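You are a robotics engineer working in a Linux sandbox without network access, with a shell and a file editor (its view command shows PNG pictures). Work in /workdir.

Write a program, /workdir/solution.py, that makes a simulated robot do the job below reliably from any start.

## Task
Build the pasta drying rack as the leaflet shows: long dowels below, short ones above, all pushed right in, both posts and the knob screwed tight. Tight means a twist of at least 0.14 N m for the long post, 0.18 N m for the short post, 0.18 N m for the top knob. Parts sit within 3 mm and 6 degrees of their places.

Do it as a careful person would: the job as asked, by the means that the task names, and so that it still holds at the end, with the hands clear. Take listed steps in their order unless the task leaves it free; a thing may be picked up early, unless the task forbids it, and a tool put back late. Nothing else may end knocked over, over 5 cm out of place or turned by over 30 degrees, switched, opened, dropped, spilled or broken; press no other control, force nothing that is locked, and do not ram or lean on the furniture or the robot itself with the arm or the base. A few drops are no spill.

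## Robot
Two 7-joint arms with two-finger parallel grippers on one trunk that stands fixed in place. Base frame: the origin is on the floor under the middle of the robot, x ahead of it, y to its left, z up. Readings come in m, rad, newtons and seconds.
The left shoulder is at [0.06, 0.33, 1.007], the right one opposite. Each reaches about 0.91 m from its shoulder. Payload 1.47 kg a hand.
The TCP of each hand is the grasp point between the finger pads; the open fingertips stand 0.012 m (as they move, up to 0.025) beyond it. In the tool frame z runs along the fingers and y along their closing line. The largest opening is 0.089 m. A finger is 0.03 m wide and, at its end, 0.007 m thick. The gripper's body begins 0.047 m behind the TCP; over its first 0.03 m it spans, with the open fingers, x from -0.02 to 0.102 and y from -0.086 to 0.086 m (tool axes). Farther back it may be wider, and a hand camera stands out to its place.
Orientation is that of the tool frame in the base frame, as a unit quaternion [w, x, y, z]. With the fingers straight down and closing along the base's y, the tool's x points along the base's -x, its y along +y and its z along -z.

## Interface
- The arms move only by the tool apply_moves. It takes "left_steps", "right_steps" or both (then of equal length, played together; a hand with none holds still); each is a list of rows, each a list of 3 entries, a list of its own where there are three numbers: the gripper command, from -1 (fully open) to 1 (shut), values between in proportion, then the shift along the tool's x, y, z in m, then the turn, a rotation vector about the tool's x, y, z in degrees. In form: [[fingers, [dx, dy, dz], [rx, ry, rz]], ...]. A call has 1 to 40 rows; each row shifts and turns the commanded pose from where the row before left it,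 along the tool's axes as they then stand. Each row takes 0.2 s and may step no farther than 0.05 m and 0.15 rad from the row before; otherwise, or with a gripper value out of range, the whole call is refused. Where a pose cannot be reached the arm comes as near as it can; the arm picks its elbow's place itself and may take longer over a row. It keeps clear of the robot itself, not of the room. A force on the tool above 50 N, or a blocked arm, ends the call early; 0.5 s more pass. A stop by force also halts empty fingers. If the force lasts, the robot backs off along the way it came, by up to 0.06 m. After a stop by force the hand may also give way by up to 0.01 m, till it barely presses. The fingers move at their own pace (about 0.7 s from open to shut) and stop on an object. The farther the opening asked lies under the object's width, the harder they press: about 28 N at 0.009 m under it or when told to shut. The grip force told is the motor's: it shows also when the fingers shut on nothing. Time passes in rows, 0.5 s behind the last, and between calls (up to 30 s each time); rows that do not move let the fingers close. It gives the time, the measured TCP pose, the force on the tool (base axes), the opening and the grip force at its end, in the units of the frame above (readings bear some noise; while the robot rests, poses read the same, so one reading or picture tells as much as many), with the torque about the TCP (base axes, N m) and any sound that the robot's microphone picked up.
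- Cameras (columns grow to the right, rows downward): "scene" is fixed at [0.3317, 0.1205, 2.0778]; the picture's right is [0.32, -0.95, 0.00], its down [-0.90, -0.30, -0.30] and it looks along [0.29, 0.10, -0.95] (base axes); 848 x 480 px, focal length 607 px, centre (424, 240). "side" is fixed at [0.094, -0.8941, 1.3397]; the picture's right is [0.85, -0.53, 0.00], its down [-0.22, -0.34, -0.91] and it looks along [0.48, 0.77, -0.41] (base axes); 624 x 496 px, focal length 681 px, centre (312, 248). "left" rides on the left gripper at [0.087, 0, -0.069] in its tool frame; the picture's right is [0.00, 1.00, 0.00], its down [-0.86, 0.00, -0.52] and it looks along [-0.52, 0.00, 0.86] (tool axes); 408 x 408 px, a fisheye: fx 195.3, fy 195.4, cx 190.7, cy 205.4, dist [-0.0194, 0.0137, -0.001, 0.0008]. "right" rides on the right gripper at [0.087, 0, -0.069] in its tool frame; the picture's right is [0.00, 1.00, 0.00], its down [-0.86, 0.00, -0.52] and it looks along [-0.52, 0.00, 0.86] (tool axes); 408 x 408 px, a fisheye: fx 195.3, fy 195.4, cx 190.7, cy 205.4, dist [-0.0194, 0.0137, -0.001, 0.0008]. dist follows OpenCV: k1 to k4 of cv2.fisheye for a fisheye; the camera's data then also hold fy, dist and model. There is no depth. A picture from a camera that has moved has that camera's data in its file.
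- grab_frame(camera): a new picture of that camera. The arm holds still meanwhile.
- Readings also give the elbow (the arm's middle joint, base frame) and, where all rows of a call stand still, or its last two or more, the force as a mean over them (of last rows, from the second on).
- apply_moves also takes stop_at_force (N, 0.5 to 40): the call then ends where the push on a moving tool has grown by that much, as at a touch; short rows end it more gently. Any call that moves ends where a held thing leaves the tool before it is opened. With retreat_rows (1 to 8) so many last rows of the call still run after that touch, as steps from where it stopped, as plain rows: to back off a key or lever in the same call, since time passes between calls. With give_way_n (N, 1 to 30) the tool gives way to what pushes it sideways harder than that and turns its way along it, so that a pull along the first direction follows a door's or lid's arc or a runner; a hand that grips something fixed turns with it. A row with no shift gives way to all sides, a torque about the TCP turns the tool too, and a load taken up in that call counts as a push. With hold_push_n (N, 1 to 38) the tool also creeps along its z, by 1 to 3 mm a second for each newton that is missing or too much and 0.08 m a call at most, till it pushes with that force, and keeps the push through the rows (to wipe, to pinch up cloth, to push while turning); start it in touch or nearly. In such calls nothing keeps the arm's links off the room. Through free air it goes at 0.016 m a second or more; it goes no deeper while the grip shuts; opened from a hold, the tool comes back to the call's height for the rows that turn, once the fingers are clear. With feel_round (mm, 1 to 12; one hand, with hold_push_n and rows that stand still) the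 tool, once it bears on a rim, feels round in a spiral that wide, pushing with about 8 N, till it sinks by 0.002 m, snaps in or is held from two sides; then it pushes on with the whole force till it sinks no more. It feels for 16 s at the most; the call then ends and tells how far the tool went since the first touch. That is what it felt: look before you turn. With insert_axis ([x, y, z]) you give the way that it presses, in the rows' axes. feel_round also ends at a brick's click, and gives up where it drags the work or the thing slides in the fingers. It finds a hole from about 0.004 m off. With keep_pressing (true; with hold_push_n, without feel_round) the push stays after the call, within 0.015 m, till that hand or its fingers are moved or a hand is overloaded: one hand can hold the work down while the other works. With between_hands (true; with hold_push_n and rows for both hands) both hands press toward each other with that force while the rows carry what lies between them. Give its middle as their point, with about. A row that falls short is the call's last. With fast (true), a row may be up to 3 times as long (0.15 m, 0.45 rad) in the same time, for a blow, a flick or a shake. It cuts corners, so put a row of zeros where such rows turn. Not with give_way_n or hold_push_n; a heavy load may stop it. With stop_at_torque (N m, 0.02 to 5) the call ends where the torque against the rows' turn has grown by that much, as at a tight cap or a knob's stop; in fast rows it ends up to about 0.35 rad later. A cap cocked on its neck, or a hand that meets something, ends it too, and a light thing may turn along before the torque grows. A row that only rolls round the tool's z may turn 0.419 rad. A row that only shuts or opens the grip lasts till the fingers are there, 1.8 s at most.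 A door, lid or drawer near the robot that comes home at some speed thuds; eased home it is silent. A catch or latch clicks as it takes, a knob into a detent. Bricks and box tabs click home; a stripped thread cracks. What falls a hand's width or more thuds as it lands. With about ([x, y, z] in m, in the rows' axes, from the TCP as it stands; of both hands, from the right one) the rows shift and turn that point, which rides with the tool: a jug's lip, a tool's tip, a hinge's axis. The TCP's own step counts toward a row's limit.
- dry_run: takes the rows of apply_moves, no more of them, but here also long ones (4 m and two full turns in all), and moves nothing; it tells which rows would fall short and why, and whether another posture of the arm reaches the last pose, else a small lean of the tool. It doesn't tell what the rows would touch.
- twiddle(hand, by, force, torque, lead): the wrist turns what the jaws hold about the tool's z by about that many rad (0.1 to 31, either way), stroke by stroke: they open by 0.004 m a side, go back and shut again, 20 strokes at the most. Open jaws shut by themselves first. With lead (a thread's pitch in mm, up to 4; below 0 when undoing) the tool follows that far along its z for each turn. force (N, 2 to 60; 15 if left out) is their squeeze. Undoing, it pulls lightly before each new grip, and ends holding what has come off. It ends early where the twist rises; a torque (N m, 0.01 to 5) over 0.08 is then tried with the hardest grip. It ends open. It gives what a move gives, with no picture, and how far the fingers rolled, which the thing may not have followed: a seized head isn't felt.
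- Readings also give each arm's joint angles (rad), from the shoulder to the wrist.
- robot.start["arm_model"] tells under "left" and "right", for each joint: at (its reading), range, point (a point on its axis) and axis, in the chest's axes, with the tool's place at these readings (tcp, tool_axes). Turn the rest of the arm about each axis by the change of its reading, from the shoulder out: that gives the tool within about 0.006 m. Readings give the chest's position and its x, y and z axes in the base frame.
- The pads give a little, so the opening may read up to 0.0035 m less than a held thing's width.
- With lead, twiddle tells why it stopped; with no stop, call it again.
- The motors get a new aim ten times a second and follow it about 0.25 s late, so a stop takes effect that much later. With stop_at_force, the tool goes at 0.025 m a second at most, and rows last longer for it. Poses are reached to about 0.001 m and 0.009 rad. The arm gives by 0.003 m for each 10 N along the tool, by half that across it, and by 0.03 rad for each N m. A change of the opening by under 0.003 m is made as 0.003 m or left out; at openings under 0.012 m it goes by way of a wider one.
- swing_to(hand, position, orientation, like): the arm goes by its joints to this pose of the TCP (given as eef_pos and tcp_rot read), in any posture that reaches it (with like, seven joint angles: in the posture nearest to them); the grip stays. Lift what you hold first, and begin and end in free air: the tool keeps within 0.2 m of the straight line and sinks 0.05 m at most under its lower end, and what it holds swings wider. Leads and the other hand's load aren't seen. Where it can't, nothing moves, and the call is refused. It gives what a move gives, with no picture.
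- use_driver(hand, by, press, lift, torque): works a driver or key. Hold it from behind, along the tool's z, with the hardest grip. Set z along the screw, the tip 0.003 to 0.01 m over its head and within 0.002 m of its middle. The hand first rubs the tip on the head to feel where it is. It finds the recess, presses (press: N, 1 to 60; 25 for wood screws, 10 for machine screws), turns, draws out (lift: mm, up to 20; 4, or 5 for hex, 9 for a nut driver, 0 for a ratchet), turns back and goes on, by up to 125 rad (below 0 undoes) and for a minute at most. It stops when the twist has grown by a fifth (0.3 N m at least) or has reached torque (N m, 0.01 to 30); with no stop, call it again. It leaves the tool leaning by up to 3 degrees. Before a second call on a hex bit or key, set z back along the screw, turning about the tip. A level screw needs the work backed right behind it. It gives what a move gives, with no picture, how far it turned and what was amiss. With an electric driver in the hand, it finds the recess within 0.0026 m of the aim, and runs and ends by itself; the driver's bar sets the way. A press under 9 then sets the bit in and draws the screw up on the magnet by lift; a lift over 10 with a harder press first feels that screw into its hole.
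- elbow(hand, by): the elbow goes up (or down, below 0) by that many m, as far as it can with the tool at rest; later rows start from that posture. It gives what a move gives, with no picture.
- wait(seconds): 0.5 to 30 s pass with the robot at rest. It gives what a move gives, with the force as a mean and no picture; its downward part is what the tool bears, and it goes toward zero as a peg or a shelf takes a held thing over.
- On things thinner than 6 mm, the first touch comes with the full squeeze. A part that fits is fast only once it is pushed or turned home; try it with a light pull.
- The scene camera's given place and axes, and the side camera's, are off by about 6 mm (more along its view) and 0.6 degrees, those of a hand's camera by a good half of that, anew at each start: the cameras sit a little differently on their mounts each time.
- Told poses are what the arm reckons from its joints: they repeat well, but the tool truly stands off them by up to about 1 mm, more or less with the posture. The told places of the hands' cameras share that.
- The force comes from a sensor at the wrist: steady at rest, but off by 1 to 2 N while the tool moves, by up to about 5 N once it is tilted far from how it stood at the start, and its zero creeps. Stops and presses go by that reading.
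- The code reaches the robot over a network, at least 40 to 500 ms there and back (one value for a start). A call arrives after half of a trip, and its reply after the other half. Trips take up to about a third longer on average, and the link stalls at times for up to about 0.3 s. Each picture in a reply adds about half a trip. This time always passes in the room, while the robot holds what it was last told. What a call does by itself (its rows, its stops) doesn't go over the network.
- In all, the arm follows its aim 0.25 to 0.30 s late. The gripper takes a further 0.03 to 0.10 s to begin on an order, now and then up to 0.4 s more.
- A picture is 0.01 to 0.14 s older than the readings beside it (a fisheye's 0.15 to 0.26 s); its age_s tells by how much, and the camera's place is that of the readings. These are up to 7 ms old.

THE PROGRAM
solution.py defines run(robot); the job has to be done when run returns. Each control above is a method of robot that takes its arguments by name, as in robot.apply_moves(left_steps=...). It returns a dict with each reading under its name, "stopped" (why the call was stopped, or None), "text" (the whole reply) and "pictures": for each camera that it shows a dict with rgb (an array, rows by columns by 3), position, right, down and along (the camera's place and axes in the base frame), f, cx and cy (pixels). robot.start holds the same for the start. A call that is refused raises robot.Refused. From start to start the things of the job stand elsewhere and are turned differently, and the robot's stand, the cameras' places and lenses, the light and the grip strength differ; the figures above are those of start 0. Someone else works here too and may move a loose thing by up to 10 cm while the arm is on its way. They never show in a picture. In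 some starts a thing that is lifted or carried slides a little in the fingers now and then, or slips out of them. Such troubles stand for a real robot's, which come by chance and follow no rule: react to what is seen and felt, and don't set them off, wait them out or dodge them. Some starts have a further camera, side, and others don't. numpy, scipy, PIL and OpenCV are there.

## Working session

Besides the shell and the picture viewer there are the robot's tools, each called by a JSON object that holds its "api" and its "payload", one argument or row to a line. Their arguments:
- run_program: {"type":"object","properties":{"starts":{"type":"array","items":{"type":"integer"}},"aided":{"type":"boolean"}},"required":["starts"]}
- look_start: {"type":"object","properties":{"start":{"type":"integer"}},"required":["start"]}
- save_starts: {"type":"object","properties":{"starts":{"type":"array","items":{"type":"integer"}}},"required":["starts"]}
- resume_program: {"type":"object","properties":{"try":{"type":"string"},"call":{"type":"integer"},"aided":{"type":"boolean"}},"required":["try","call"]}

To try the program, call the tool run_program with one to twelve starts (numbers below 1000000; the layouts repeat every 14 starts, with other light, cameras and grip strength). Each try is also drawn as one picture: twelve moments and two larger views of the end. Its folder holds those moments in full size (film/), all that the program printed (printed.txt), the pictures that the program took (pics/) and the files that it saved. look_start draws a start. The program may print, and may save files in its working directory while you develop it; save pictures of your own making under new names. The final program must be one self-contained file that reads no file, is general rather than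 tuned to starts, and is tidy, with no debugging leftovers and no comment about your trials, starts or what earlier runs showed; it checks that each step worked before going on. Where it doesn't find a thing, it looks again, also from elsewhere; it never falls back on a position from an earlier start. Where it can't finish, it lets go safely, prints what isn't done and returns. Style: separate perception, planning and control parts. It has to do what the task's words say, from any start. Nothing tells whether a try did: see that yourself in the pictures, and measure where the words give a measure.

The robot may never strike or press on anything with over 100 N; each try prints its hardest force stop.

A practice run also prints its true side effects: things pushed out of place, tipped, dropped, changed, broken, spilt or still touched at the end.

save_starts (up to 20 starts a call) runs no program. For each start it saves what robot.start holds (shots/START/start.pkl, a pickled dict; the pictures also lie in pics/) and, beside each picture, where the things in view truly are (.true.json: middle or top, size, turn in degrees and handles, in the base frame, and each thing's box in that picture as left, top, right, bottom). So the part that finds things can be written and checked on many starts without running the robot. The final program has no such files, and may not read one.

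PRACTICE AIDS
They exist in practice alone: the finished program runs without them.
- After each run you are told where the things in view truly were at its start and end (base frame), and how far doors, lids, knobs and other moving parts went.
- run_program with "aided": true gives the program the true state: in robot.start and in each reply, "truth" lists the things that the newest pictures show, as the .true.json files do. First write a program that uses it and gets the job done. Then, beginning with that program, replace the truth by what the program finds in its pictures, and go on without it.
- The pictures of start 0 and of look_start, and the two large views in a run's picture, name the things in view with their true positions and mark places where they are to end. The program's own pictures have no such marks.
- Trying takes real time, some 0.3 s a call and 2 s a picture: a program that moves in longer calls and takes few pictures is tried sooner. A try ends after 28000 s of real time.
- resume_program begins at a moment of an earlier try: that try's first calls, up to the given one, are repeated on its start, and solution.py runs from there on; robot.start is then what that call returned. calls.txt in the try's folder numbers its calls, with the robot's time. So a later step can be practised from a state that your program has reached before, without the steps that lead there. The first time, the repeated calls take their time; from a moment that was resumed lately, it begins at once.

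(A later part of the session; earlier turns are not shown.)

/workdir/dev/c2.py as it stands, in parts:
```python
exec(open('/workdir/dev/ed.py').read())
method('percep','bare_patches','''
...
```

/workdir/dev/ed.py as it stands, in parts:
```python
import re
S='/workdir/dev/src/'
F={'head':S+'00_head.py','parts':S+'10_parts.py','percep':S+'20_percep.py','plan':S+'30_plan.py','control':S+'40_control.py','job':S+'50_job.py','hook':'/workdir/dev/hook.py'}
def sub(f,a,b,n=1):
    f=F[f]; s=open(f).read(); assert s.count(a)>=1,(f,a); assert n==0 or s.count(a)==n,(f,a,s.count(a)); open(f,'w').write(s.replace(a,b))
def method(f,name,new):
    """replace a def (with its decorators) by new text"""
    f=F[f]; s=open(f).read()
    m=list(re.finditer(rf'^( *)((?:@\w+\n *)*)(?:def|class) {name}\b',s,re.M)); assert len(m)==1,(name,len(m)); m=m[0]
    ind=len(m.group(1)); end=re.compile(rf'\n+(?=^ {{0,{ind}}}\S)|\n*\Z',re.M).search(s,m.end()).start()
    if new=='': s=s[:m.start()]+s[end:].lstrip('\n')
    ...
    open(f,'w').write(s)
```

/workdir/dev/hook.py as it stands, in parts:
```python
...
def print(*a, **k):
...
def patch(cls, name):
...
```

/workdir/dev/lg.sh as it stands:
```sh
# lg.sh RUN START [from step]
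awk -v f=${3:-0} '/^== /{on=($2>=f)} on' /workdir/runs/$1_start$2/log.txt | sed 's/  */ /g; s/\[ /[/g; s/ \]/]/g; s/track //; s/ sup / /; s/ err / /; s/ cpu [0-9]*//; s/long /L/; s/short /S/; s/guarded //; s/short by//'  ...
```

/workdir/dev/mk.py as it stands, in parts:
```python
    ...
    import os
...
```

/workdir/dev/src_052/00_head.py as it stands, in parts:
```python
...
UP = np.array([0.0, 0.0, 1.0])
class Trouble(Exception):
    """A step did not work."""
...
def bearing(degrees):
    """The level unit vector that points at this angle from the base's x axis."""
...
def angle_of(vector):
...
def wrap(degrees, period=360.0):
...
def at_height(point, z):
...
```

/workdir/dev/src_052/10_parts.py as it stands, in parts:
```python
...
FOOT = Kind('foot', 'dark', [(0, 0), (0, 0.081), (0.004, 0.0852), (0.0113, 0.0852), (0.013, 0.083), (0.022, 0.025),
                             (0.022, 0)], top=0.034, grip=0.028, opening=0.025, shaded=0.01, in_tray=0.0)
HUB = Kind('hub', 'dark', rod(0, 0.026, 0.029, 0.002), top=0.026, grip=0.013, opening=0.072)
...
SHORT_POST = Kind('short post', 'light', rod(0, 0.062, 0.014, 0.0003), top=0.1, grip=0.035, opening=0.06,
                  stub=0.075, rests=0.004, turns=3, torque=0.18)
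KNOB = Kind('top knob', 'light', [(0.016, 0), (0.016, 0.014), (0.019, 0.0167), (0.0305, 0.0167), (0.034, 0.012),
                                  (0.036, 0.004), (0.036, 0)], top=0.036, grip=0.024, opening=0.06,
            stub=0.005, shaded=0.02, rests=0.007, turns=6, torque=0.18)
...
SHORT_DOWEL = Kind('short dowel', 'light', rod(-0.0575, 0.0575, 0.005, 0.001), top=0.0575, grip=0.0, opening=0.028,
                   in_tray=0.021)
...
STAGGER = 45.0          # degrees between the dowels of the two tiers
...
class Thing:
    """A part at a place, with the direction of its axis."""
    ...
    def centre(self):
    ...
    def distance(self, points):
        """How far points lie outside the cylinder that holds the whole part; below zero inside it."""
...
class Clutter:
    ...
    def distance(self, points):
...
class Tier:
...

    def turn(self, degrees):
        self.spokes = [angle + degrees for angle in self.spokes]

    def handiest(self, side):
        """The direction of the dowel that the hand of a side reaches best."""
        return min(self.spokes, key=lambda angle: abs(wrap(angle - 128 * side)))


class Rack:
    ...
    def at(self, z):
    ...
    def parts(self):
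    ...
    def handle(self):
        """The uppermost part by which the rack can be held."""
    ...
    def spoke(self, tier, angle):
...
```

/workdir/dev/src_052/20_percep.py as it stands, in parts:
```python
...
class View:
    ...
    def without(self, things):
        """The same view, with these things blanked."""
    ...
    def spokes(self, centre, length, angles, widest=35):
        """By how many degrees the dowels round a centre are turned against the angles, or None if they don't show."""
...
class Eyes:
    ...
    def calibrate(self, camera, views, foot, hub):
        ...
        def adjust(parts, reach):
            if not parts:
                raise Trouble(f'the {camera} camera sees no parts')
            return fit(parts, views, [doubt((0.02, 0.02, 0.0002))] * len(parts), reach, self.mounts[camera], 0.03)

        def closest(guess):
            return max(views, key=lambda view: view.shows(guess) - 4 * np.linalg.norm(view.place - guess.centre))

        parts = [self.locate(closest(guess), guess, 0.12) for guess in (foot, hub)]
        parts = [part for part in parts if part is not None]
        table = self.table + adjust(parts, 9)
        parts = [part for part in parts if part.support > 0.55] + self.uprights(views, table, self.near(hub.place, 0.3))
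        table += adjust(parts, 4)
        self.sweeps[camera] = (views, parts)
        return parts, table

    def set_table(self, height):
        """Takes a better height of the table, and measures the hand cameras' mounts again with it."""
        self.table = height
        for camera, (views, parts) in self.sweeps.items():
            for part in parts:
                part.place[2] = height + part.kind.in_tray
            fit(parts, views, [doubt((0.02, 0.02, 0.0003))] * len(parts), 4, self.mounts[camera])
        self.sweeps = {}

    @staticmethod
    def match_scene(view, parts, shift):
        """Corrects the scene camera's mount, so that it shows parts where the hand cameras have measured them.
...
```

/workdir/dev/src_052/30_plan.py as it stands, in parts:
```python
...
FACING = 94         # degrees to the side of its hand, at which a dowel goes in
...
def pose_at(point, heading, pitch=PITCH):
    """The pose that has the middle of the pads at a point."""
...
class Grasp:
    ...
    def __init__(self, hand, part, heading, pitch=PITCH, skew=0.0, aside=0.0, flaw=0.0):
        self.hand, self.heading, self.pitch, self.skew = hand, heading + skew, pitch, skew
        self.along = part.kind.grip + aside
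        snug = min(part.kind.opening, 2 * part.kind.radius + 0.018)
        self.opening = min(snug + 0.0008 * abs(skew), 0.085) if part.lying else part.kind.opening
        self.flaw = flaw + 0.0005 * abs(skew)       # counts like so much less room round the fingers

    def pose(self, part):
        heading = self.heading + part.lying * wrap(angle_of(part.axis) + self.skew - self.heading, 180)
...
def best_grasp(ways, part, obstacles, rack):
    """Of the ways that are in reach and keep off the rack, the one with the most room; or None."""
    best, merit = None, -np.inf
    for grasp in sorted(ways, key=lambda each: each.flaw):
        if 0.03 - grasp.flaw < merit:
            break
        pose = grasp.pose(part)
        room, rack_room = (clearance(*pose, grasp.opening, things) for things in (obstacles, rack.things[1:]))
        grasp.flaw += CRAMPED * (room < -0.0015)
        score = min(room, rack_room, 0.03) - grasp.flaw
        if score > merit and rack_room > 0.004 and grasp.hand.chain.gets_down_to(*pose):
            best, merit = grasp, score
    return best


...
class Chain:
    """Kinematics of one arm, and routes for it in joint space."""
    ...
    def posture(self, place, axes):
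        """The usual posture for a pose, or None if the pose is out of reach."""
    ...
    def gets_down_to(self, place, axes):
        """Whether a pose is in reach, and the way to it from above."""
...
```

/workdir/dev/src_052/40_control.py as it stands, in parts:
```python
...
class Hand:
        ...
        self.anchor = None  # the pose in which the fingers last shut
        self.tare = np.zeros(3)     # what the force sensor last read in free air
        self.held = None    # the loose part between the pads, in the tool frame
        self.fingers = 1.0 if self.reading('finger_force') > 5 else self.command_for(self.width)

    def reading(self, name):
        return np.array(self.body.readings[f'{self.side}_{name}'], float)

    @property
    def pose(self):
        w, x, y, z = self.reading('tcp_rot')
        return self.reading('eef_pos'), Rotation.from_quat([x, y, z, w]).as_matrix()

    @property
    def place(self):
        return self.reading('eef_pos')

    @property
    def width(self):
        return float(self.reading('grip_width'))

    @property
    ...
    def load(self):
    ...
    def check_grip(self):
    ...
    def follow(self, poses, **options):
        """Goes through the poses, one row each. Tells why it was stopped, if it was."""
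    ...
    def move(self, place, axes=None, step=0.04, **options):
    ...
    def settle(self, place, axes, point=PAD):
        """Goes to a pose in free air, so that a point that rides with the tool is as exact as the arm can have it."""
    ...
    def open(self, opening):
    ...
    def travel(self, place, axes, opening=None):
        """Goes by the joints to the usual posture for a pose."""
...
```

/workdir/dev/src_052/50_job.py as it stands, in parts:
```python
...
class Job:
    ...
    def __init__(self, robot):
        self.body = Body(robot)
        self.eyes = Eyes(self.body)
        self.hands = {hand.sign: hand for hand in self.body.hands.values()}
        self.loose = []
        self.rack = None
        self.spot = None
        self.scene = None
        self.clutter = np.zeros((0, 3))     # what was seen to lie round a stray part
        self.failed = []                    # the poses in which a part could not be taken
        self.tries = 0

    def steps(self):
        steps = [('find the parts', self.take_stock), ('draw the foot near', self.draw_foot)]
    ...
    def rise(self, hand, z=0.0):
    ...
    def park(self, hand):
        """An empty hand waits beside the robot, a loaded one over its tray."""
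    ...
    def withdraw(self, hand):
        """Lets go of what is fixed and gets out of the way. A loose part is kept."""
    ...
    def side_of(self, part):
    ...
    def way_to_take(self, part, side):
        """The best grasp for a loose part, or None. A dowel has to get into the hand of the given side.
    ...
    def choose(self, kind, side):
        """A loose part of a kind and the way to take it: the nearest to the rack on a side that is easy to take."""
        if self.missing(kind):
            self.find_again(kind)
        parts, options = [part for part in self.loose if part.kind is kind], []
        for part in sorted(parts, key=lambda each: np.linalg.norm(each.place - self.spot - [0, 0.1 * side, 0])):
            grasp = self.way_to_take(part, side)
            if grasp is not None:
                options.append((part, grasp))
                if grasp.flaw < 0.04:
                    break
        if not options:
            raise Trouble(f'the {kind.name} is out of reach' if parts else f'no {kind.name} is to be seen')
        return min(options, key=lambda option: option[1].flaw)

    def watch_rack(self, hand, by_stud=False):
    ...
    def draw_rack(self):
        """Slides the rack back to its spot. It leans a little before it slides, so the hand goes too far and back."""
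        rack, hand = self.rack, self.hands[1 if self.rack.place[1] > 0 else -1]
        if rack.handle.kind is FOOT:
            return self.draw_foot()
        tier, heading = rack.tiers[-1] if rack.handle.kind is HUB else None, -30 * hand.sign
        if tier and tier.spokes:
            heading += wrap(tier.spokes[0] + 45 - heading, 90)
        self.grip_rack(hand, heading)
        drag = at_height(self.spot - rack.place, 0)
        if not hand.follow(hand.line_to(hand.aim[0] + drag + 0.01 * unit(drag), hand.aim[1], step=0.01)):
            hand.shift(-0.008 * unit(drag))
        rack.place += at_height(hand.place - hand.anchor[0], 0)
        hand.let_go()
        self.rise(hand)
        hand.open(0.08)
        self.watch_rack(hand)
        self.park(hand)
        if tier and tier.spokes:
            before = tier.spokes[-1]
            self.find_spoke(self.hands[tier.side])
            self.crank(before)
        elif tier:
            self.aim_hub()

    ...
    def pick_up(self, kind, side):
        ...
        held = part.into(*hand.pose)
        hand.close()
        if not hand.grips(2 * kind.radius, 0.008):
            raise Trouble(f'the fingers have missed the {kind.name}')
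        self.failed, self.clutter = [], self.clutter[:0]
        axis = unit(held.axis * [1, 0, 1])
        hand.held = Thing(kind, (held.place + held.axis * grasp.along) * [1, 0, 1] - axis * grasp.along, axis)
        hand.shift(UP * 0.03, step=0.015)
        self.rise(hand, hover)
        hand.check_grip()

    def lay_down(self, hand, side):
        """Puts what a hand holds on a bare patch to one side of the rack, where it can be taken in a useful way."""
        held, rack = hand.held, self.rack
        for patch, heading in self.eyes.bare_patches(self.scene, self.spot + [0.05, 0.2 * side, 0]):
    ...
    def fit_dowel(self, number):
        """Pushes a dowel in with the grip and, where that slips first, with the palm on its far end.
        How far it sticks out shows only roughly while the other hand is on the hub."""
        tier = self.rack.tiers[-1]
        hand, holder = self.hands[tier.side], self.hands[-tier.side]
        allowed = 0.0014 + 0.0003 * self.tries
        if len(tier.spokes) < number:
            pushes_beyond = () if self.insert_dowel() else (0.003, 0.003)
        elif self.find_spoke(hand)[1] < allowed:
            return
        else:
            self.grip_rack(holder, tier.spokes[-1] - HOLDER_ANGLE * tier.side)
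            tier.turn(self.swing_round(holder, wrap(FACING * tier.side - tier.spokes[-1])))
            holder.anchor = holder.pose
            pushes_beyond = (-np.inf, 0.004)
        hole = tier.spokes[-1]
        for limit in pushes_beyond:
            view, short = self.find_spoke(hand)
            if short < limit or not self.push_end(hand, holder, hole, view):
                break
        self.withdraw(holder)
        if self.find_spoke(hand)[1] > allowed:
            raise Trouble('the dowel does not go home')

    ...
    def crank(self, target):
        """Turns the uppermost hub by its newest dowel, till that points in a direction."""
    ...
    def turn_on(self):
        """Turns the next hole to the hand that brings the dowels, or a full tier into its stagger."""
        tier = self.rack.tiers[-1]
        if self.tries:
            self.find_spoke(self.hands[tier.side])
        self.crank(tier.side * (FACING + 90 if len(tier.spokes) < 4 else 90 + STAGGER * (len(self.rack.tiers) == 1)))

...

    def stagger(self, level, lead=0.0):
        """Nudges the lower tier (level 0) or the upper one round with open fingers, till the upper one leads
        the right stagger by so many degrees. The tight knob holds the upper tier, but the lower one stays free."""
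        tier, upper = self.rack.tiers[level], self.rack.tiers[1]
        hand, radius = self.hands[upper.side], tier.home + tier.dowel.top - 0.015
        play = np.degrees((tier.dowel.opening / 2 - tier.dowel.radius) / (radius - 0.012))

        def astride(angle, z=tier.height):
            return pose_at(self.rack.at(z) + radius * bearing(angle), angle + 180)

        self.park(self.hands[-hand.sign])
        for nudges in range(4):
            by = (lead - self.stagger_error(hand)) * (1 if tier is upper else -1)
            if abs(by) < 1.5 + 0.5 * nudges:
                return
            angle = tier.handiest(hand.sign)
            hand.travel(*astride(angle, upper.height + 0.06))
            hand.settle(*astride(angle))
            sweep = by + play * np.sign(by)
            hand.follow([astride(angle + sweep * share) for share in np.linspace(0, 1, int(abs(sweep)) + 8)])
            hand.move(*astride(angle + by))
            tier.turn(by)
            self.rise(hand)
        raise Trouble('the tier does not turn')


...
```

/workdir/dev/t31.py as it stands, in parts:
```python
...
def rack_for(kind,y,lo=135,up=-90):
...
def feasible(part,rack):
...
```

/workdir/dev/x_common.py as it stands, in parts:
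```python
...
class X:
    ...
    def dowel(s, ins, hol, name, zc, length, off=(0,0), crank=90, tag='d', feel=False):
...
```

```bash
cd /workdir && cat > dev/t32.py <<'E'
exec(open('/workdir/dev/t16.py').read())
st=pickle.load(open('/workdir/shots/2/start.pkl','rb'))
for n,g in (('left',1),('right',-1)):
    ch=Chain(st,n)
    for y in (-0.1,0,.1,.19):
        ok=[a for a in range(40,260,10) if all(ch.posture(*pose_at(np.array([.6,y,z])+.1505*bearing(a*g),a*g+180)) is not None for z in (.88,1.03))]
        print(n,y,ok[0],ok[-1],len(ok)==(ok[-1]-ok[0])//10+1)
E
python dev/t32.py; grep -n "def work_spot" -A22 dev/src/20_percep.py; tail -32 dev/hook.py; cat dev/inj.py
```

```text
left -0.1 70 210 True
left 0 70 230 True
left 0.1 70 240 True
left 0.19 70 250 True
right -0.1 70 240 True
right 0 70 230 True
right 0.1 70 210 True
right 0.19 70 200 True
487:    def work_spot(self, view, foot):
488-        """The place for the rack: near the robot, midway between the things to both sides of the foot."""
489-        x = np.linspace(WORK_X - 0.04, WORK_X + 0.08, 13)
490-        y = foot.place[1] + np.arange(-0.25, 0.25, 0.005)
491-        places = np.stack([*np.meshgrid(x, y), np.full((len(y), len(x)), self.table)], -1)
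492-        free = (view.sample(view.green.astype(np.float32), view.project(places)) > 0.5) | (foot.distance(places) < 0.012)
493-        room = [np.abs(y[free.mean(axis=1) < 0.6] - each).min(initial=0.13) for each in y]
494-        return np.array([WORK_X, y[np.argmax(np.minimum(room, 0.13) - 0.2 * np.abs(y - foot.place[1]))], self.table])
495-
496-    def rack_place(self, view, rack, by_stud=False):
497-        """Measures where the rack stands: by its uppermost part, or by its foot where that doesn't show."""
498-        view = view.without(hand.load for hand in self.body.hands.values() if hand.held)
499-        rack = copy.copy(rack)
500-
501-        def measure(index, spread):
502-            things = rack.things
503-            part = things.pop(index)
504-            in_line = [thing for thing in things
505-                       if thing.kind.wood == part.kind.wood or thing.centre[2] > part.centre[2] - 0.001]
506-            fit([part], [view.without(in_line)], [doubt((spread, spread, 0.0003))])
507-            if part.support > 0.6:
508-                rack.place = at_height(part.place, rack.place[2])
509-            return part.support > 0.6
    if not r and h.fingers > 0.99: print('    width %.1f not %.1f' % (h.width * 1000, width * 1000))
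    return r
@patch(Job, 'lay_down')
def _(old, s, hand, side):
    old(s, hand, side); print('    laid down at', hand.place * 1000)
@patch(Job, 'draw_rack')
def _(old, s):
    print('    DRAW from', s.rack.place * 1000); old(s); print('    DRAWN to', s.rack.place * 1000)
@patch(Eyes, 'level')
def _(old, s, camera, *a):
    old(s, camera, *a); print('    LIFT %.1f' % (s.lifts[camera] * 1000))
@patch(Job, 'stagger_error')
def _(old, *a):
    r = old(*a); print('    stagger %.1f' % r); return r
@patch(Job, 'steps')
def _(old, job):
    D.job = job
    if RESUME:
        st = U(io.BytesIO(base64.b64decode(RESUME))).load(); vars(job).update(st['job']); vars(job.eyes).update(st['eyes'])
        for s, h in job.hands.items(): vars(h).update(st['hands'][s])
    def wrapped(i, name, action):
        def f(*a):
            print(f'== {i} {name} call {D.calls} t {D.t:.0f} cpu {time.process_time():.0f}')
            D.step = i
            if not job.tries: open(f's{i:02d}.state', 'wb').write(state(job))
            return action(*a)
        return f
    return [(n, wrapped(i, n, a), *r) for i, (n, a, *r) in enumerate(old(job))][FIRST:LAST]
_run = run
def run(robot):
    D.calls = CALL0; _run(Proxy(robot)); print('calls', D.calls, 't', D.t)
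    if D.job.spot is not None: print('spot', D.job.spot * 1000)
"""inj.py START:drop,drop[:m] ... writes dev/extra.py"""
import sys,pickle
P={}
for a in sys.argv[1:]:
    s,d,*m=a.split(':'); x=round(float(pickle.load(open(f'/workdir/shots/{s}/start.pkl','rb'))['left_eef_pos'][0]),4)
    P[x]=({int(k):1 for k in d.split(',') if k},{5:(0.0,0.035),8:(0.0,-0.035),14:(0.03,0.02),22:(-0.03,-0.02),27:(0.0,-0.03)} if m else {})
open('/workdir/dev/extra.py','w').write(f'\nPLANS = {P}\n'+open('/workdir/dev/extra_drops.py').read()); print(P)
```

```bash
cd /workdir && cat > /tmp/e.py <<'E'
exec(open('/workdir/dev/ed.py').read())
method('parts','handiest','''
    def handiest(self, side, turning=0.0):
        """The direction of the dowel that the hand of a side reaches best, all through a turn of the tier."""
        return min(self.spokes, key=lambda angle: abs(wrap(angle + turning / 2 - side * (119 + abs(turning) / 2))))
''')
sub('parts','''    def turn(self, degrees):
        self.spokes''','''    @property
    def full(self):
        return len(self.spokes) == 4

    def turn(self, degrees):
        self.spokes''')
sub('plan','''        self.flaw = flaw + 0.0005 * abs(skew)       # counts like so much less room round the fingers
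''','''        self.flaw = flaw + 0.0005 * abs(skew)       # counts like so much less room round the fingers
        self.merit = -np.inf                        # the room that it leaves, less its flaw
''')
sub('plan','''        score = min(room, rack_room, 0.03) - grasp.flaw
        if score > merit and rack_room > 0.004 and grasp.hand.chain.gets_down_to(*pose):
            best, merit = grasp, score
''','''        grasp.merit = min(room, rack_room, 0.03) - grasp.flaw
        if grasp.merit > merit and rack_room > 0.004 and grasp.hand.chain.gets_down_to(*pose):
            best, merit = grasp, grasp.merit
''')
sub('job','''        self.tries = 0

    def steps''','''        self.turned_aside = 0.0             # degrees by which the lower tier was turned to get at a part
        self.tries = 0

    def steps''')
sub('job','''        if not options:
            raise Trouble(f'the {kind.name} is out of reach' if parts else f'no {kind.name} is to be seen')
        return min(options, key=lambda option: option[1].flaw)
''','''        if not parts:
            raise Trouble(f'no {kind.name} is to be seen')
        if not options:
            return parts[0], self.make_room(parts[0], side)
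        return min(options, key=lambda option: option[1].flaw)

    def make_room(self, part, side):
        """Turns the lower tier aside for a part that lies under its dowels. Gives the way to take the part."""
        tiers, hand, options = self.rack.tiers, self.hands[self.side_of(part)], {}
        if tiers and tiers[0].full:
            self.watch_tiers(hand)
            for by in (10, -10, 20, -20, 30, -30, 40, -40):
                tiers[0].turn(by)
                options[by] = self.way_to_take(part, side)
                tiers[0].turn(-by)
        if any(options.values()):
            by = max(options, key=lambda each: options[each].merit if options[each] else -np.inf)
            self.turned_aside += by
            self.nudge(hand, tiers[0], by)
            self.watch_tiers(hand)
            self.rise(hand)
        grasp = self.way_to_take(part, side)
        if grasp is None:
            raise Trouble(f'the {part.kind.name} is out of reach')
        return grasp
''')
sub('job','''        self.rise(hand, hover)
        hand.check_grip()
''','''        self.rise(hand, hover)
        hand.check_grip()
        if self.turned_aside:
            by, self.turned_aside = wrap(-self.turned_aside, 90), 0.0
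            self.nudge(self.hands[-hand.sign], self.rack.tiers[0], by)
''')
method('job','stagger_error','''
    def watch_tiers(self, hand):
        """Looks down on the tiers, and notes where their dowels point."""
        rack, tiers = self.rack, [tier for tier in self.rack.tiers[::-1] if tier.spokes]
        angle = max(tiers, key=lambda tier: len(tier.spokes)).handiest(hand.sign)
        self.park(self.hands[-hand.sign])
        self.rise(hand)
        hand.travel(*pose_at(rack.at(rack.handle.centre[2] + 0.06) + 0.12 * bearing(angle), angle + 180),
                    opening=SHORT_DOWEL.opening)
        view = self.watch_rack(hand)
        for tier in tiers:
            turned = view.spokes(rack.at(tier.height), tier.dowel.length, tier.spokes, widest=47)
            if turned is None:
                raise Trouble(f'the {tier.dowel.name}s do not show')
            tier.turn(turned)
            view = view.without(rack.spoke(tier, each) for each in tier.spokes)

    def nudge(self, hand, tier, by):
        """Turns a full tier by so many degrees, with open fingers astride the end of one of its dowels."""
        radius, angle = tier.home + tier.dowel.top - 0.015, tier.handiest(hand.sign, by)
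        sweep = by + np.sign(by) * np.degrees((tier.dowel.opening / 2 - tier.dowel.radius) / (radius - 0.012))

        def astride(turned, z=tier.height):
            return pose_at(self.rack.at(z) + radius * bearing(angle + turned), angle + turned + 180)

        self.park(self.hands[-hand.sign])
        self.rise(hand)
        hand.travel(*astride(0, self.cruise), opening=tier.dowel.opening)
        hand.settle(*astride(0))
        hand.follow([astride(sweep * share) for share in np.linspace(0, 1, int(abs(sweep)) + 8)])
        hand.move(*astride(by))
        tier.turn(by)
        self.rise(hand)
''')
method('job','stagger','''
    def stagger(self, level, lead=0.0):
        """Nudges the lower tier (level 0) or the upper one round, till the upper one leads the right stagger
        by so many degrees. The tight knob holds the upper tier, but the lower one stays free."""
        lower, upper = self.rack.tiers
        hand = self.hands[upper.side]
        for nudges in range(4):
            self.watch_tiers(hand)
            error = wrap(upper.spokes[0] - lower.spokes[0] - STAGGER - lead, 90)
            if abs(error) < 1.5 + 0.5 * nudges:
                return
            self.nudge(hand, self.rack.tiers[level], -error if level else error)
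        raise Trouble('the tier does not turn')
''')
sub('job','(-np.inf, 0.004)','(0.001, 0.004)')
sub('job','''        if tier and tier.spokes:
            before = tier.spokes[-1]''','''        if tier and tier.full:
            self.watch_tiers(self.hands[tier.side])
        elif tier and tier.spokes:
            before = tier.spokes[-1]''')
sub('job',"self.crank(tier.side * (FACING + 90 if len(tier.spokes) < 4 else 90 + STAGGER * (len(self.rack.tiers) == 1)))",
 "self.crank(tier.side * (90 + STAGGER * (len(self.rack.tiers) == 1) if tier.full else FACING + 90))")
sub('hook','''@patch(Job, 'stagger_error')
def _(old, *a):
    r = old(*a); print('    stagger %.1f' % r); return r
''','''@patch(Job, 'watch_tiers')
def _(old, s, *a):
    old(s, *a); T = [t for t in s.rack.tiers if t.spokes]; print('    tiers', [round(t.spokes[-1], 1) for t in T], 'stagger %.1f' % wrap(T[-1].spokes[0] - T[0].spokes[0] - 45, 90))
@patch(Job, 'nudge')
def _(old, s, hand, tier, by):
    print('    NUDGE', hand.side, tier.dowel.name, '%.1f' % by); old(s, hand, tier, by)
''')
E
python /tmp/e.py; cat dev/extra.py | head -50; sh dev/lg.sh 052 8 27 170 | tail -40
```

```text
PLANS = {0.4579: ({14: 1, 20: 1, 27: 1}, {}), 0.4006: ({14: 1, 27: 1}, {5: (0.0, 0.035), 8: (0.0, -0.035), 14: (0.03, 0.02), 22: (-0.03, -0.02), 27: (0.0, -0.03)})}

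import pickle as _p
def plan_for(job):
    x = round(job.body.robot.start['left_eef_pos'][0], 4)
    return PLANS.get(x, ({}, {}))
@patch(Hand, 'travel')
def _(old, h, place, axes, *a, **k):
    DROPS = plan_for(D.job)[0]
    if h.held is not None and DROPS.get(D.step):
        DROPS[D.step] -= 1
        rng = np.random.default_rng(int(abs(h.body.robot.start['left_eef_pos'][0]) * 1e4) + D.step)
        share = rng.uniform(0, 0.9)
        old(h, h.place + share * (place - h.place), h.pose[1] @ rotation_matrix(share * rotation_vector(h.pose[1].T @ axes)))
        print('    INJECT drop at', h.load.centre * 1000, 'share %.1f' % share)
        h.open(h.width + 0.012); h.rest(3); h.close()
        h.body.robot.grab_frame(camera='scene'); k_ = h.held.kind
        print('    now', [(np.round(np.array(t['centre']) * 1000).astype(int).tolist(), t['tilt'], round(t['yaw'])) for t in D.T or [] if KIND.get(t['name']) is k_])
    return old(h, place, axes, *a, **k)
D.n_step = -1
@patch(Job, 'get_ready')
def _(old, job):
    MOVES = plan_for(job)[1]
    if not job.tries:
        D.n_step += 1
        if D.n_step in MOVES: job.spot = job.spot + [*MOVES[D.n_step], 0]
    old(job)

== 27 set the top knob on call 1612 t 2152 | grasp right h 82 p 45 skew 0 aL0.024 flaw 0.010; #210 top knob [0.1 1.2 -0.3]; #211 top knob [0.5 0.6 -0.4]; INJECT drop at [
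== 27 set the top knob on call 1640 t 2189 | rack #212 [599 130] [-0. 1.3]; on #212 top knob 0.23 [-127.7 110.6 246.7] TILT 75; guess [657.7 173.4 761.4] lying 1.00 pin #
== 27 set the top knob on call 1664 t 2223 |Could not set the top knob on: the top knob is out of reach.;
== 27 set the top knob on call 1666 t 2226 |Could not set the top knob on: the top knob is out of reach.;
== 27 set the top knob on call 1668 t 2228 |Could not set the top knob on: the top knob is out of reach.;
== 27 set the top knob on call 1670 t 2231 |Could not set the top knob on: the top knob is out of reach.;Not done: set the top knob on; screw the top knob tight; even out
```

```bash
cd /workdir && cat > /tmp/e.py <<'E'
exec(open('/workdir/dev/ed.py').read())
sub('job','''            by, self.turned_aside = wrap(-self.turned_aside, 90), 0.0
''','''            by, self.turned_aside = wrap(-self.turned_aside, 90), 0.0
            self.withdraw(hand)
''')
sub('hook',"        for s, h in job.hands.items(): vars(h).update(st['hands'][s])","        for s, h in job.hands.items():\n            if np.linalg.norm(st['hands'][s]['aim'][0] - h.place) < 0.01: vars(h).update(st['hands'][s])")
E
python /tmp/e.py; mv dev/extra.py dev/extra_052.py; python dev/mk.py resume 052_start8 27; grep -n "^== 27" runs/052_start8/log.txt runs/052_start12/log.txt | cut -c1-100; grep -A12 "^== 27" runs/052_start12/log.txt | grep -E "INJECT|now|guess|axis" | head
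```

```text
/workdir/runs/052_start8 call 1612
runs/052_start8/log.txt:363:== 27 set the top knob on call 1612 t 2152 cpu 49
runs/052_start8/log.txt:372:== 27 set the top knob on call 1640 t 2189 cpu 50
runs/052_start8/log.txt:378:== 27 set the top knob on call 1664 t 2223 cpu 53
runs/052_start8/log.txt:380:== 27 set the top knob on call 1666 t 2226 cpu 54
runs/052_start8/log.txt:382:== 27 set the top knob on call 1668 t 2228 cpu 54
runs/052_start8/log.txt:384:== 27 set the top knob on call 1670 t 2231 cpu 55
runs/052_start12/log.txt:310:== 27 set the top knob on call 1273 t 1510 cpu 19
runs/052_start12/log.txt:318:== 27 set the top knob on call 1302 t 1546 cpu 20
runs/052_start12/log.txt:325:== 27 set the top knob on call 1342 t 1599 cpu 23
runs/052_start12/log.txt:327:== 27 set the top knob on call 1344 t 1601 cpu 24
runs/052_start12/log.txt:329:== 27 set the top knob on call 1346 t 1604 cpu 24
    INJECT drop at [ 614.8   26.  1042.6] share 0.6
    now [([721, 155, 757], 90, -34)]
    guess [755.6  -2.4 761.7] lying 1.00    pin None
    guess [718.  155.8 771. ] up 0.92   pin #156 top knob sup 0.98 err [ 0.8 -0.4 -0.7] lean 97.8 TILT 90
    axis [0.5, 0.85, -0.14] [725.8 161.5 755.2]
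```

{"api": "resume_program", "payload": {
  "try": "052_start8",
  "call": 1640,
  "aided": true
}}

```text
start 8: the program ran to its end; ended at 2415 s after 110 calls; force stops 0; side effects: none; picture: runs/053_start8/film.png
truly, at the start (base frame, m): drying rack foot middle [0.691, 0.124, 0.757], turned -77.0 degrees; hub middle [0.604, 0.346, 0.758], turned -87.0 degrees; long dowel middle [0.66, 0.414, 0.761], turned -87.0 degrees; long dowel middle [0.657, 0.454, 0.761], turned -87.0 degrees; long dowel middle [0.655, 0.494, 0.761], turned -87.0 degrees; long dowel middle [0.652, 0.534, 0.761], turned -87.0 degrees; hub middle [0.629, -0.053, 0.758], turned -94.0 degrees; short dowel middle [0.685, -0.122, 0.761], turned -94.0 degrees; short dowel middle [0.682, -0.162, 0.761], turned -94.0 degrees; short dowel middle [0.68, -0.202, 0.761], turned -94.0 degrees; short dowel middle [0.677, -0.242, 0.761], turned -94.0 degrees; long post middle [0.788, 0.362, 0.816], turned -87.0 degrees; short post middle [0.813, -0.07, 0.795], turned -94.0 degrees; top knob middle [0.724, -0.064, 0.763], turned -94.0 degrees; grey rack tray middle [0.708, -0.148, 0.749], turned -94.0 degrees; blue rack tray middle [0.683, 0.441, 0.749], turned -87.0 degrees
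truly, at the end (base frame, m): drying rack foot middle [0.602, 0.104, 0.757], turned -44.0 degrees; hub middle [0.602, 0.103, 0.88], turned -172.0 degrees; long dowel middle [0.591, 0.191, 0.878], turned -172.0 degrees; long dowel middle [0.69, 0.116, 0.879], turned 98.0 degrees; long dowel middle [0.618, 0.016, 0.878], turned 10.0 degrees; long dowel middle [0.515, 0.09, 0.879], turned -82.0 degrees; hub middle [0.602, 0.104, 0.968], turned 34.0 degrees; short dowel middle [0.544, 0.066, 0.966], turned -55.0 degrees; short dowel middle [0.657, 0.143, 0.968], turned 126.0 degrees; short dowel middle [0.641, 0.048, 0.967], turned -149.0 degrees; short dowel middle [0.564, 0.16, 0.968], turned -147.0 degrees; long post middle [0.602, 0.104, 0.834], turned -75.0 degrees; short post middle [0.602, 0.104, 0.943], turned 72.0 degrees; top knob middle [0.73, 0.024, 0.756], turned -58.0 degrees
truly, parts that move: white pizza box left side turns from 90 (shut) to 0 (open) degrees: 0 at the start, 0 to 0 on the way, 0 at the end; white pizza box left front ear turns from 90 (shut) to 0 (open) degrees: -0 at the start, -0 to -0 on the way, -0 at the end; white pizza box left back ear turns from 90 (shut) to 0 (open) degrees: 0 at the start, 0 to 0 on the way, 0 at the end
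Could not set the top knob on: the top knob is not where it was.
Could not set the top knob on: the top knob is out of reach.
Could not set the top knob on: the top knob is out of reach.
Could not set the top knob on: the top knob is out of reach.
Could not set the top knob on: the top knob is out of reach.
Could not set the top knob on: the top knob is out of reach.
Not done: set the top knob on; screw the top knob tight; even out the stagger
calls 1722 t 2414.7
```

```bash
cd /workdir && cat runs/053_start8/log.txt | cut -c1-200 | head -70
```

```text
== 27 set the top knob on call 1612 t 0 cpu 1
    grasp right h 82 p 45 skew 0 along 0.024 flaw 0.010
   track #1 top knob err [-1.1  0.6  6.7] TILT 75
    rack #2 [599 130] [-0.  -0.6]
    spokes 0.0 err 1.2
    spokes 0.2 err -0.0
    tiers [125.0, -96.8] stagger 3.2
    NUDGE right long dowel 40.0
    rack #3 [599 110] [0.1 0.3]
    spokes 14.5 err 0.5
    spokes -4.2 err -1.3
    tiers [160.7, -82.3] stagger -18.0
   track #4 top knob err [ 1.  -1.4  6.7] TILT 75
    track None
Could not set the top knob on: the top knob is not where it was.
== 27 set the top knob on call 1649 t 2258 cpu 3
    rack #6 [599 110] [0.5 1. ]
   on #6 top knob err [-130.5   87.   249.7] TILT 75
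    guess [726.9  24.  770.7] up 0.80   pin #10 top knob sup 0.76 err [-1.8 -1.2  4.8] lean 80.8 TILT 75
    axis [0.98, 0.1, 0.16] [736.1  23.6 762.1]
    rack #11 [599 110] [-0.  -0.2]
    spokes 0.5 err 1.0
    spokes 0.0 err -1.3
    tiers [160.7, -81.8] stagger -17.5
    NUDGE right long dowel 30.0
    rack #12 [602 104] [-0.  -0.1]
    spokes 26.8 err 1.2
    spokes -3.0 err -0.8
    tiers [187.7, -55.0] stagger -17.8
Could not set the top knob on: the top knob is out of reach.
== 27 set the top knob on call 1690 t 2325 cpu 13
    rack #13 [602 104] [-0.  -0.1]
    spokes -0.5 err 0.7
    spokes 1.0 err 0.2
    tiers [188.7, -55.5] stagger -19.2
Could not set the top knob on: the top knob is out of reach.
== 27 set the top knob on call 1698 t 2346 cpu 23
    rack #14 [602 104] [0.  0.2]
    spokes 0.2 err 1.0
    spokes 0.0 err 0.2
    tiers [188.7, -55.3] stagger -19.0
Could not set the top knob on: the top knob is out of reach.
== 27 set the top knob on call 1706 t 2368 cpu 34
    rack #15 [602 104] [-0.   0.1]
    spokes 0.0 err 1.0
    spokes 0.0 err 0.2
    tiers [188.7, -55.3] stagger -19.0
Could not set the top knob on: the top knob is out of reach.
== 27 set the top knob on call 1714 t 2391 cpu 46
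    rack #16 [602 104] [-0.1  0.1]
    spokes 0.0 err 1.0
    spokes 0.0 err 0.2
    tiers [188.7, -55.3] stagger -19.0
Could not set the top knob on: the top knob is out of reach.
Not done: set the top knob on; screw the top knob tight; even out the stagger
calls 1722 t 2414.7
spot [595.  124.4 739. ]
```

```bash
cd /workdir && cat dev/t21.py | head -30; python - <<'E'
import pickle,glob,numpy as np
for f in sorted(glob.glob('/workdir/runs/053_start8/v*.pkl')):
    d=pickle.load(open(f,'rb')); T=d['truth'] or []
    print(f[-7:-4],d['camera'],d['by'],[(t['name'][:9],np.round(t['centre'],3).tolist(),t['tilt'],round(t['yaw'])) for t in T if t['name'] in('top knob','drying rack foot')])
E
```

```text
exec(open('/workdir/dev/t16.py').read())
run=int(sys.argv[1]); ims=[];labs=[]
for a in sys.argv[2:]:
    s,n=map(int,a.split('/'))
    try: v=V(run,s,n); ims.append(cv2.resize(v.raw,(408,408)) if v.camera=='scene' else v.raw); labs.append(f'{s}/{n} {v.camera} {v.by[1]}')
    except Exception as e: print(s,n,e)
mont(ims,cols=min(4,len(ims)) if len(ims)!=6 else 3,s=1.0,labels=labs)
001 right ['spy', 'pick_up'] [('drying ra', [0.598, 0.13, 0.757], 0, -85), ('top knob', [0.73, 0.024, 0.756], 75, -58)]
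002 right ['watch_rack', 'watch_tiers'] [('drying ra', [0.598, 0.13, 0.757], 0, -85), ('top knob', [0.73, 0.024, 0.756], 75, -58)]
003 right ['watch_rack', 'watch_tiers'] [('drying ra', [0.598, 0.109, 0.757], 0, -55), ('top knob', [0.73, 0.024, 0.756], 75, -58)]
004 right ['spy', 'pick_up'] [('drying ra', [0.598, 0.109, 0.757], 0, -55), ('top knob', [0.73, 0.024, 0.756], 75, -58)]
005 right ['spy', 'pick_up'] [('drying ra', [0.598, 0.109, 0.757], 0, -55), ('top knob', [0.73, 0.024, 0.756], 75, -58)]
006 left ['watch_rack', 'is_on_top'] [('drying ra', [0.598, 0.109, 0.757], 0, -55), ('top knob', [0.73, 0.024, 0.756], 75, -58)]
007 scene ['lookouts', 'find_again'] [('drying ra', [0.598, 0.109, 0.757], 0, -55), ('top knob', [0.73, 0.024, 0.756], 75, -58)]
008 right ['inspect', 'find_again'] [('drying ra', [0.598, 0.109, 0.757], 0, -55), ('top knob', [0.73, 0.024, 0.756], 75, -58)]
009 right ['inspect', 'find_again'] [('drying ra', [0.598, 0.109, 0.757], 0, -55), ('top knob', [0.73, 0.024, 0.756], 75, -58)]
010 right ['inspect', 'find_again'] [('drying ra', [0.598, 0.109, 0.757], 0, -55), ('top knob', [0.73, 0.024, 0.756], 75, -58)]
011 right ['watch_rack', 'watch_tiers'] [('drying ra', [0.598, 0.109, 0.757], 0, -55), ('top knob', [0.73, 0.024, 0.756], 75, -58)]
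012 right ['watch_rack', 'watch_tiers'] [('drying ra', [0.602, 0.104, 0.757], 0, -44), ('top knob', [0.73, 0.024, 0.756], 75, -58)]
013 right ['watch_rack', 'watch_tiers'] [('drying ra', [0.602, 0.104, 0.757], 0, -44), ('top knob', [0.73, 0.024, 0.756], 75, -58)]
014 right ['watch_rack', 'watch_tiers'] [('drying ra', [0.602, 0.104, 0.757], 0, -44), ('top knob', [0.73, 0.024, 0.756], 75, -58)]
015 right ['watch_rack', 'watch_tiers'] [('drying ra', [0.602, 0.104, 0.757], 0, -44), ('top knob', [0.73, 0.024, 0.756], 75, -58)]
016 right ['watch_rack', 'watch_tiers'] [('drying ra', [0.602, 0.104, 0.757], 0, -44), ('top knob', [0.73, 0.024, 0.756], 75, -58)]
```

View /workdir/runs/053_start8/film.png

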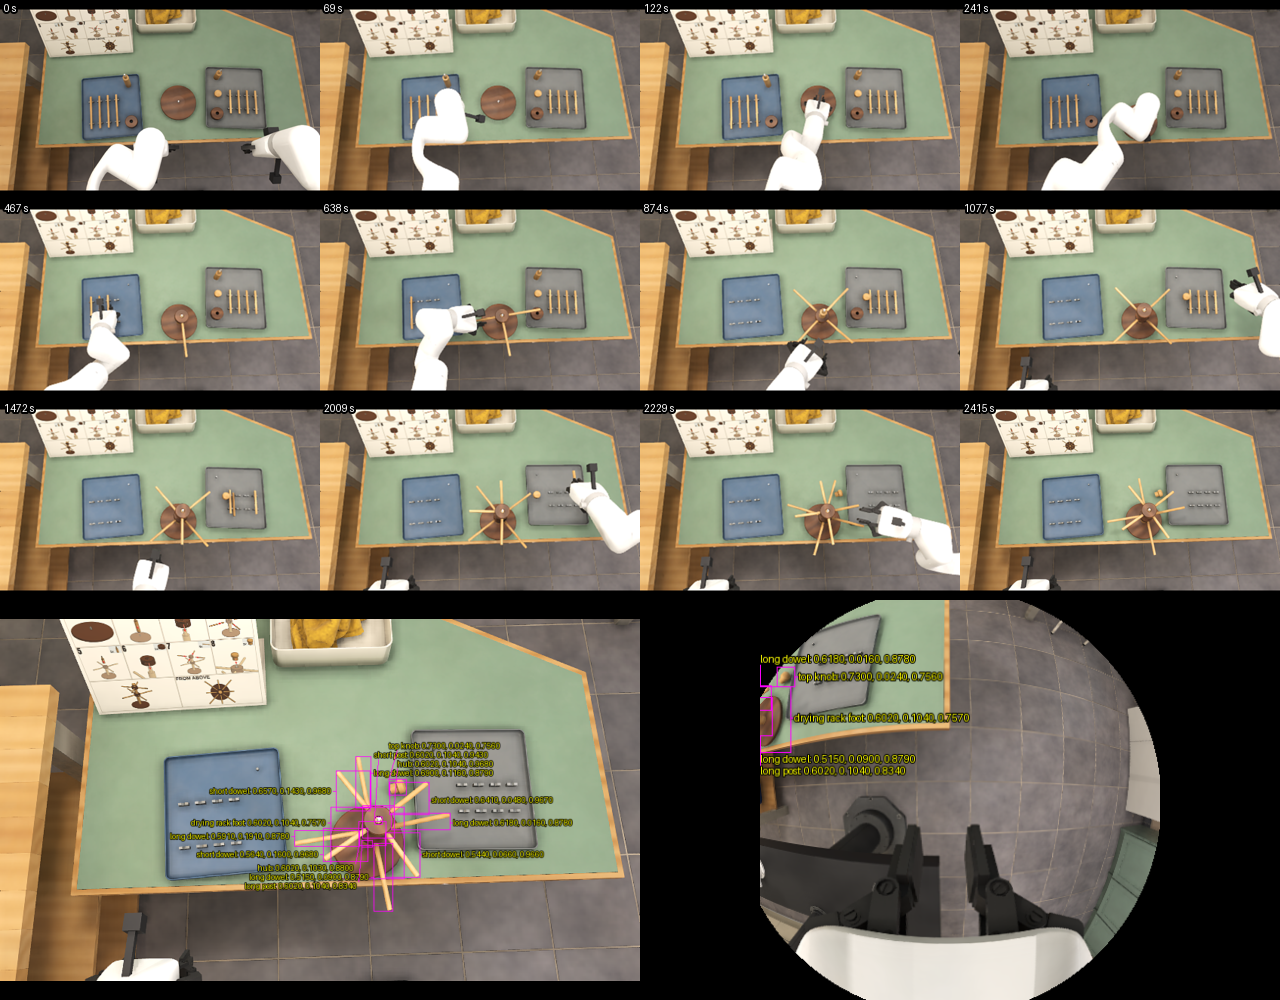

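```bash
cd /workdir && cat > dev/t33.py <<'E'
import pickle,glob,numpy as np,sys,re
w=lambda a:(a+180)%360-180
for d in sorted(sum([glob.glob(f'/workdir/runs/{r}_start*') for r in sys.argv[1:]],[])):
    out=[];last=None
    for f in sorted(glob.glob(d+'/v*.pkl')):
        p=pickle.load(open(f,'rb')); T=p['truth'] or []
        g=lambda n,z:[t for t in T if t['name']==n and abs(t['centre'][2]-z)<0.003]
        ft,lo,sp=g('drying rack foot',.757),g('hub',.88),g('short post',.943)
        if ft and lo and sp:
            r=round(w(lo[0]['yaw']-ft[0]['yaw'])); k=g('top knob',.999); up=g('hub',.968)
            s=(r, round(w(up[0]['yaw']-ft[0]['yaw'])) if k and up else None)
            if last is None or abs(s[0]-last[0])>1 or (s[1] is None)!=(last[1] is None): out.append(f"#{f[-7:-4]} {p['by'][1][:8]} lo-ft {r} ft {round(ft[0]['yaw'])}"+(f' up-ft {s[1]}' if s[1] is not None else '')); last=s
    print(d[14:],' | '.join(out)[:420])
E
python dev/t33.py 052 053 051 049 047 2>&1 | head -40
```

```text
047_start1 
047_start2 
047_start4 
047_start6 
049_start11 #088 pick_up lo-ft -23 ft 153
049_start12 
049_start8 #093 pick_up lo-ft -140 ft -93
049_start9 #143 pick_up lo-ft -92 ft -134
051_start1001 
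052_start1000 #075 pick_up lo-ft 4 ft 124 | #127 stagger_ lo-ft 4 ft 127 up-ft -132
052_start1001 #071 pick_up lo-ft -29 ft 156 | #135 stagger_ lo-ft -30 ft 155 up-ft -167
052_start12 #093 pick_up lo-ft -27 ft 161
052_start8 #080 pick_up lo-ft -150 ft -78
053_start8 #001 pick_up lo-ft -150 ft -85 | #003 watch_ti lo-ft -144 ft -55 | #012 watch_ti lo-ft -128 ft -44
```

```bash
cd /workdir && python - <<'E'
import pickle,glob
for n in (1,3,12):
    T=pickle.load(open(f'/workdir/runs/053_start8/v{n:03d}.pkl','rb'))['truth']
    print(n,[(t['name'][:10],round(t['yaw'])) for t in T if t['name'] in('drying rack foot','long post','short post','hub')])
E
ls runs/052_start1000 | grep -v -E "^v[0-9]|\.state"; cat > dev/t34.py <<'E'
src=open('/workdir/dev/t31.py').read().split('rng=np')[0]; exec(src)
rng=np.random.default_rng(0)
SH=[(0,.045),(0,-.045),(.05,.045),(.05,-.045),(.06,0),(.1,.045),(.1,-.045),(.12,0)]
def shifted(kind,y,p):
    for d in SH:
        r=rack_for(kind,y); r.place[:2]+=d
        path=[Thing(FOOT,np.array([.6,y,.74])+t*np.r_[d,0]) for t in (.33,.66,1)]
        pts=p.place+p.axis*np.linspace(min(p.kind.profile[0,0],0),p.kind.top,8)[:,None]
        if min(f.distance(at_height(q,.745)) for f in path for q in pts)>p.kind.radius-0.012 and feasible(p,r): return d
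kind=[KNOB,SHORT_DOWEL,SHORT_POST,HUB][int(sys.argv[2])]
res=[]
for i in range(int(sys.argv[1])):
    y=rng.uniform(0,.19); r=rng.uniform(.11,.2); a=rng.uniform(-120,120); ax=UP if kind is HUB else bearing(rng.uniform(0,360))
    c=np.array([0.6,y,0.74+(kind.middle if kind is HUB else kind.radius)])+r*bearing(a); p=Thing(kind,c-ax*kind.middle,ax)
    now=feasible(p,rack_for(kind,y)); d=None
    if not now:
        d=shifted(kind,y,p); t=[b for b in (-15,-30,-45,-60,-75) if feasible(p,rack_for(kind,y,135+b,-90+b))]
        print('   r %.2f a %.0f ax %.0f'%(r,a,angle_of(ax)),d,t,flush=True)
    res.append((now,now or bool(d),now or bool(t)))
print(kind.name,np.mean(res,axis=0),flush=True)
E
(timeout 400 python dev/t34.py 20 0 > /tmp/a0 &) ; timeout 400 python dev/t34.py 12 3 > /tmp/a3; sleep 45; cat /tmp/a0 /tmp/a3
```

```text
1 [('drying rac', -85), ('hub', 125), ('hub', -8), ('long post', -138), ('short post', 9)]
3 [('drying rac', -55), ('hub', 161), ('hub', 7), ('long post', -102), ('short post', 45)]
12 [('drying rac', -44), ('hub', -172), ('hub', 34), ('long post', -75), ('short post', 72)]
calls.txt
film
film.png
log.txt
pics
printed.txt
solution.py
   r 0.13 a -110 ax 6 (0, 0.045) [-30]
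   r 0.19 a 26 ax -97 (0, -0.045) [-30, -45, -60, -75]
   r 0.11 a 55 ax 63 (0, -0.045) [-30, -75]
   r 0.12 a 41 ax -127 (0, -0.045) [-45]
   r 0.14 a 119 ax -7 (0, -0.045) [-15, -45, -60]
   r 0.17 a 6 ax 112 None []
   r 0.18 a 10 ax 0 None [-45, -60, -75]
   r 0.11 a 55 ax 0 (0, -0.045) [-15, -30]
   r 0.19 a 10 ax 0 None [-60, -75]
   r 0.17 a 35 ax 0 (0, -0.045) [-30, -45, -60]
   r 0.14 a 119 ax 0 (0, 0.045) [-15, -30, -45, -60, -75]
   r 0.17 a 36 ax 0 (0, -0.045) [-15, -30, -45, -60]
hub [0.5 0.8 1. ]
```

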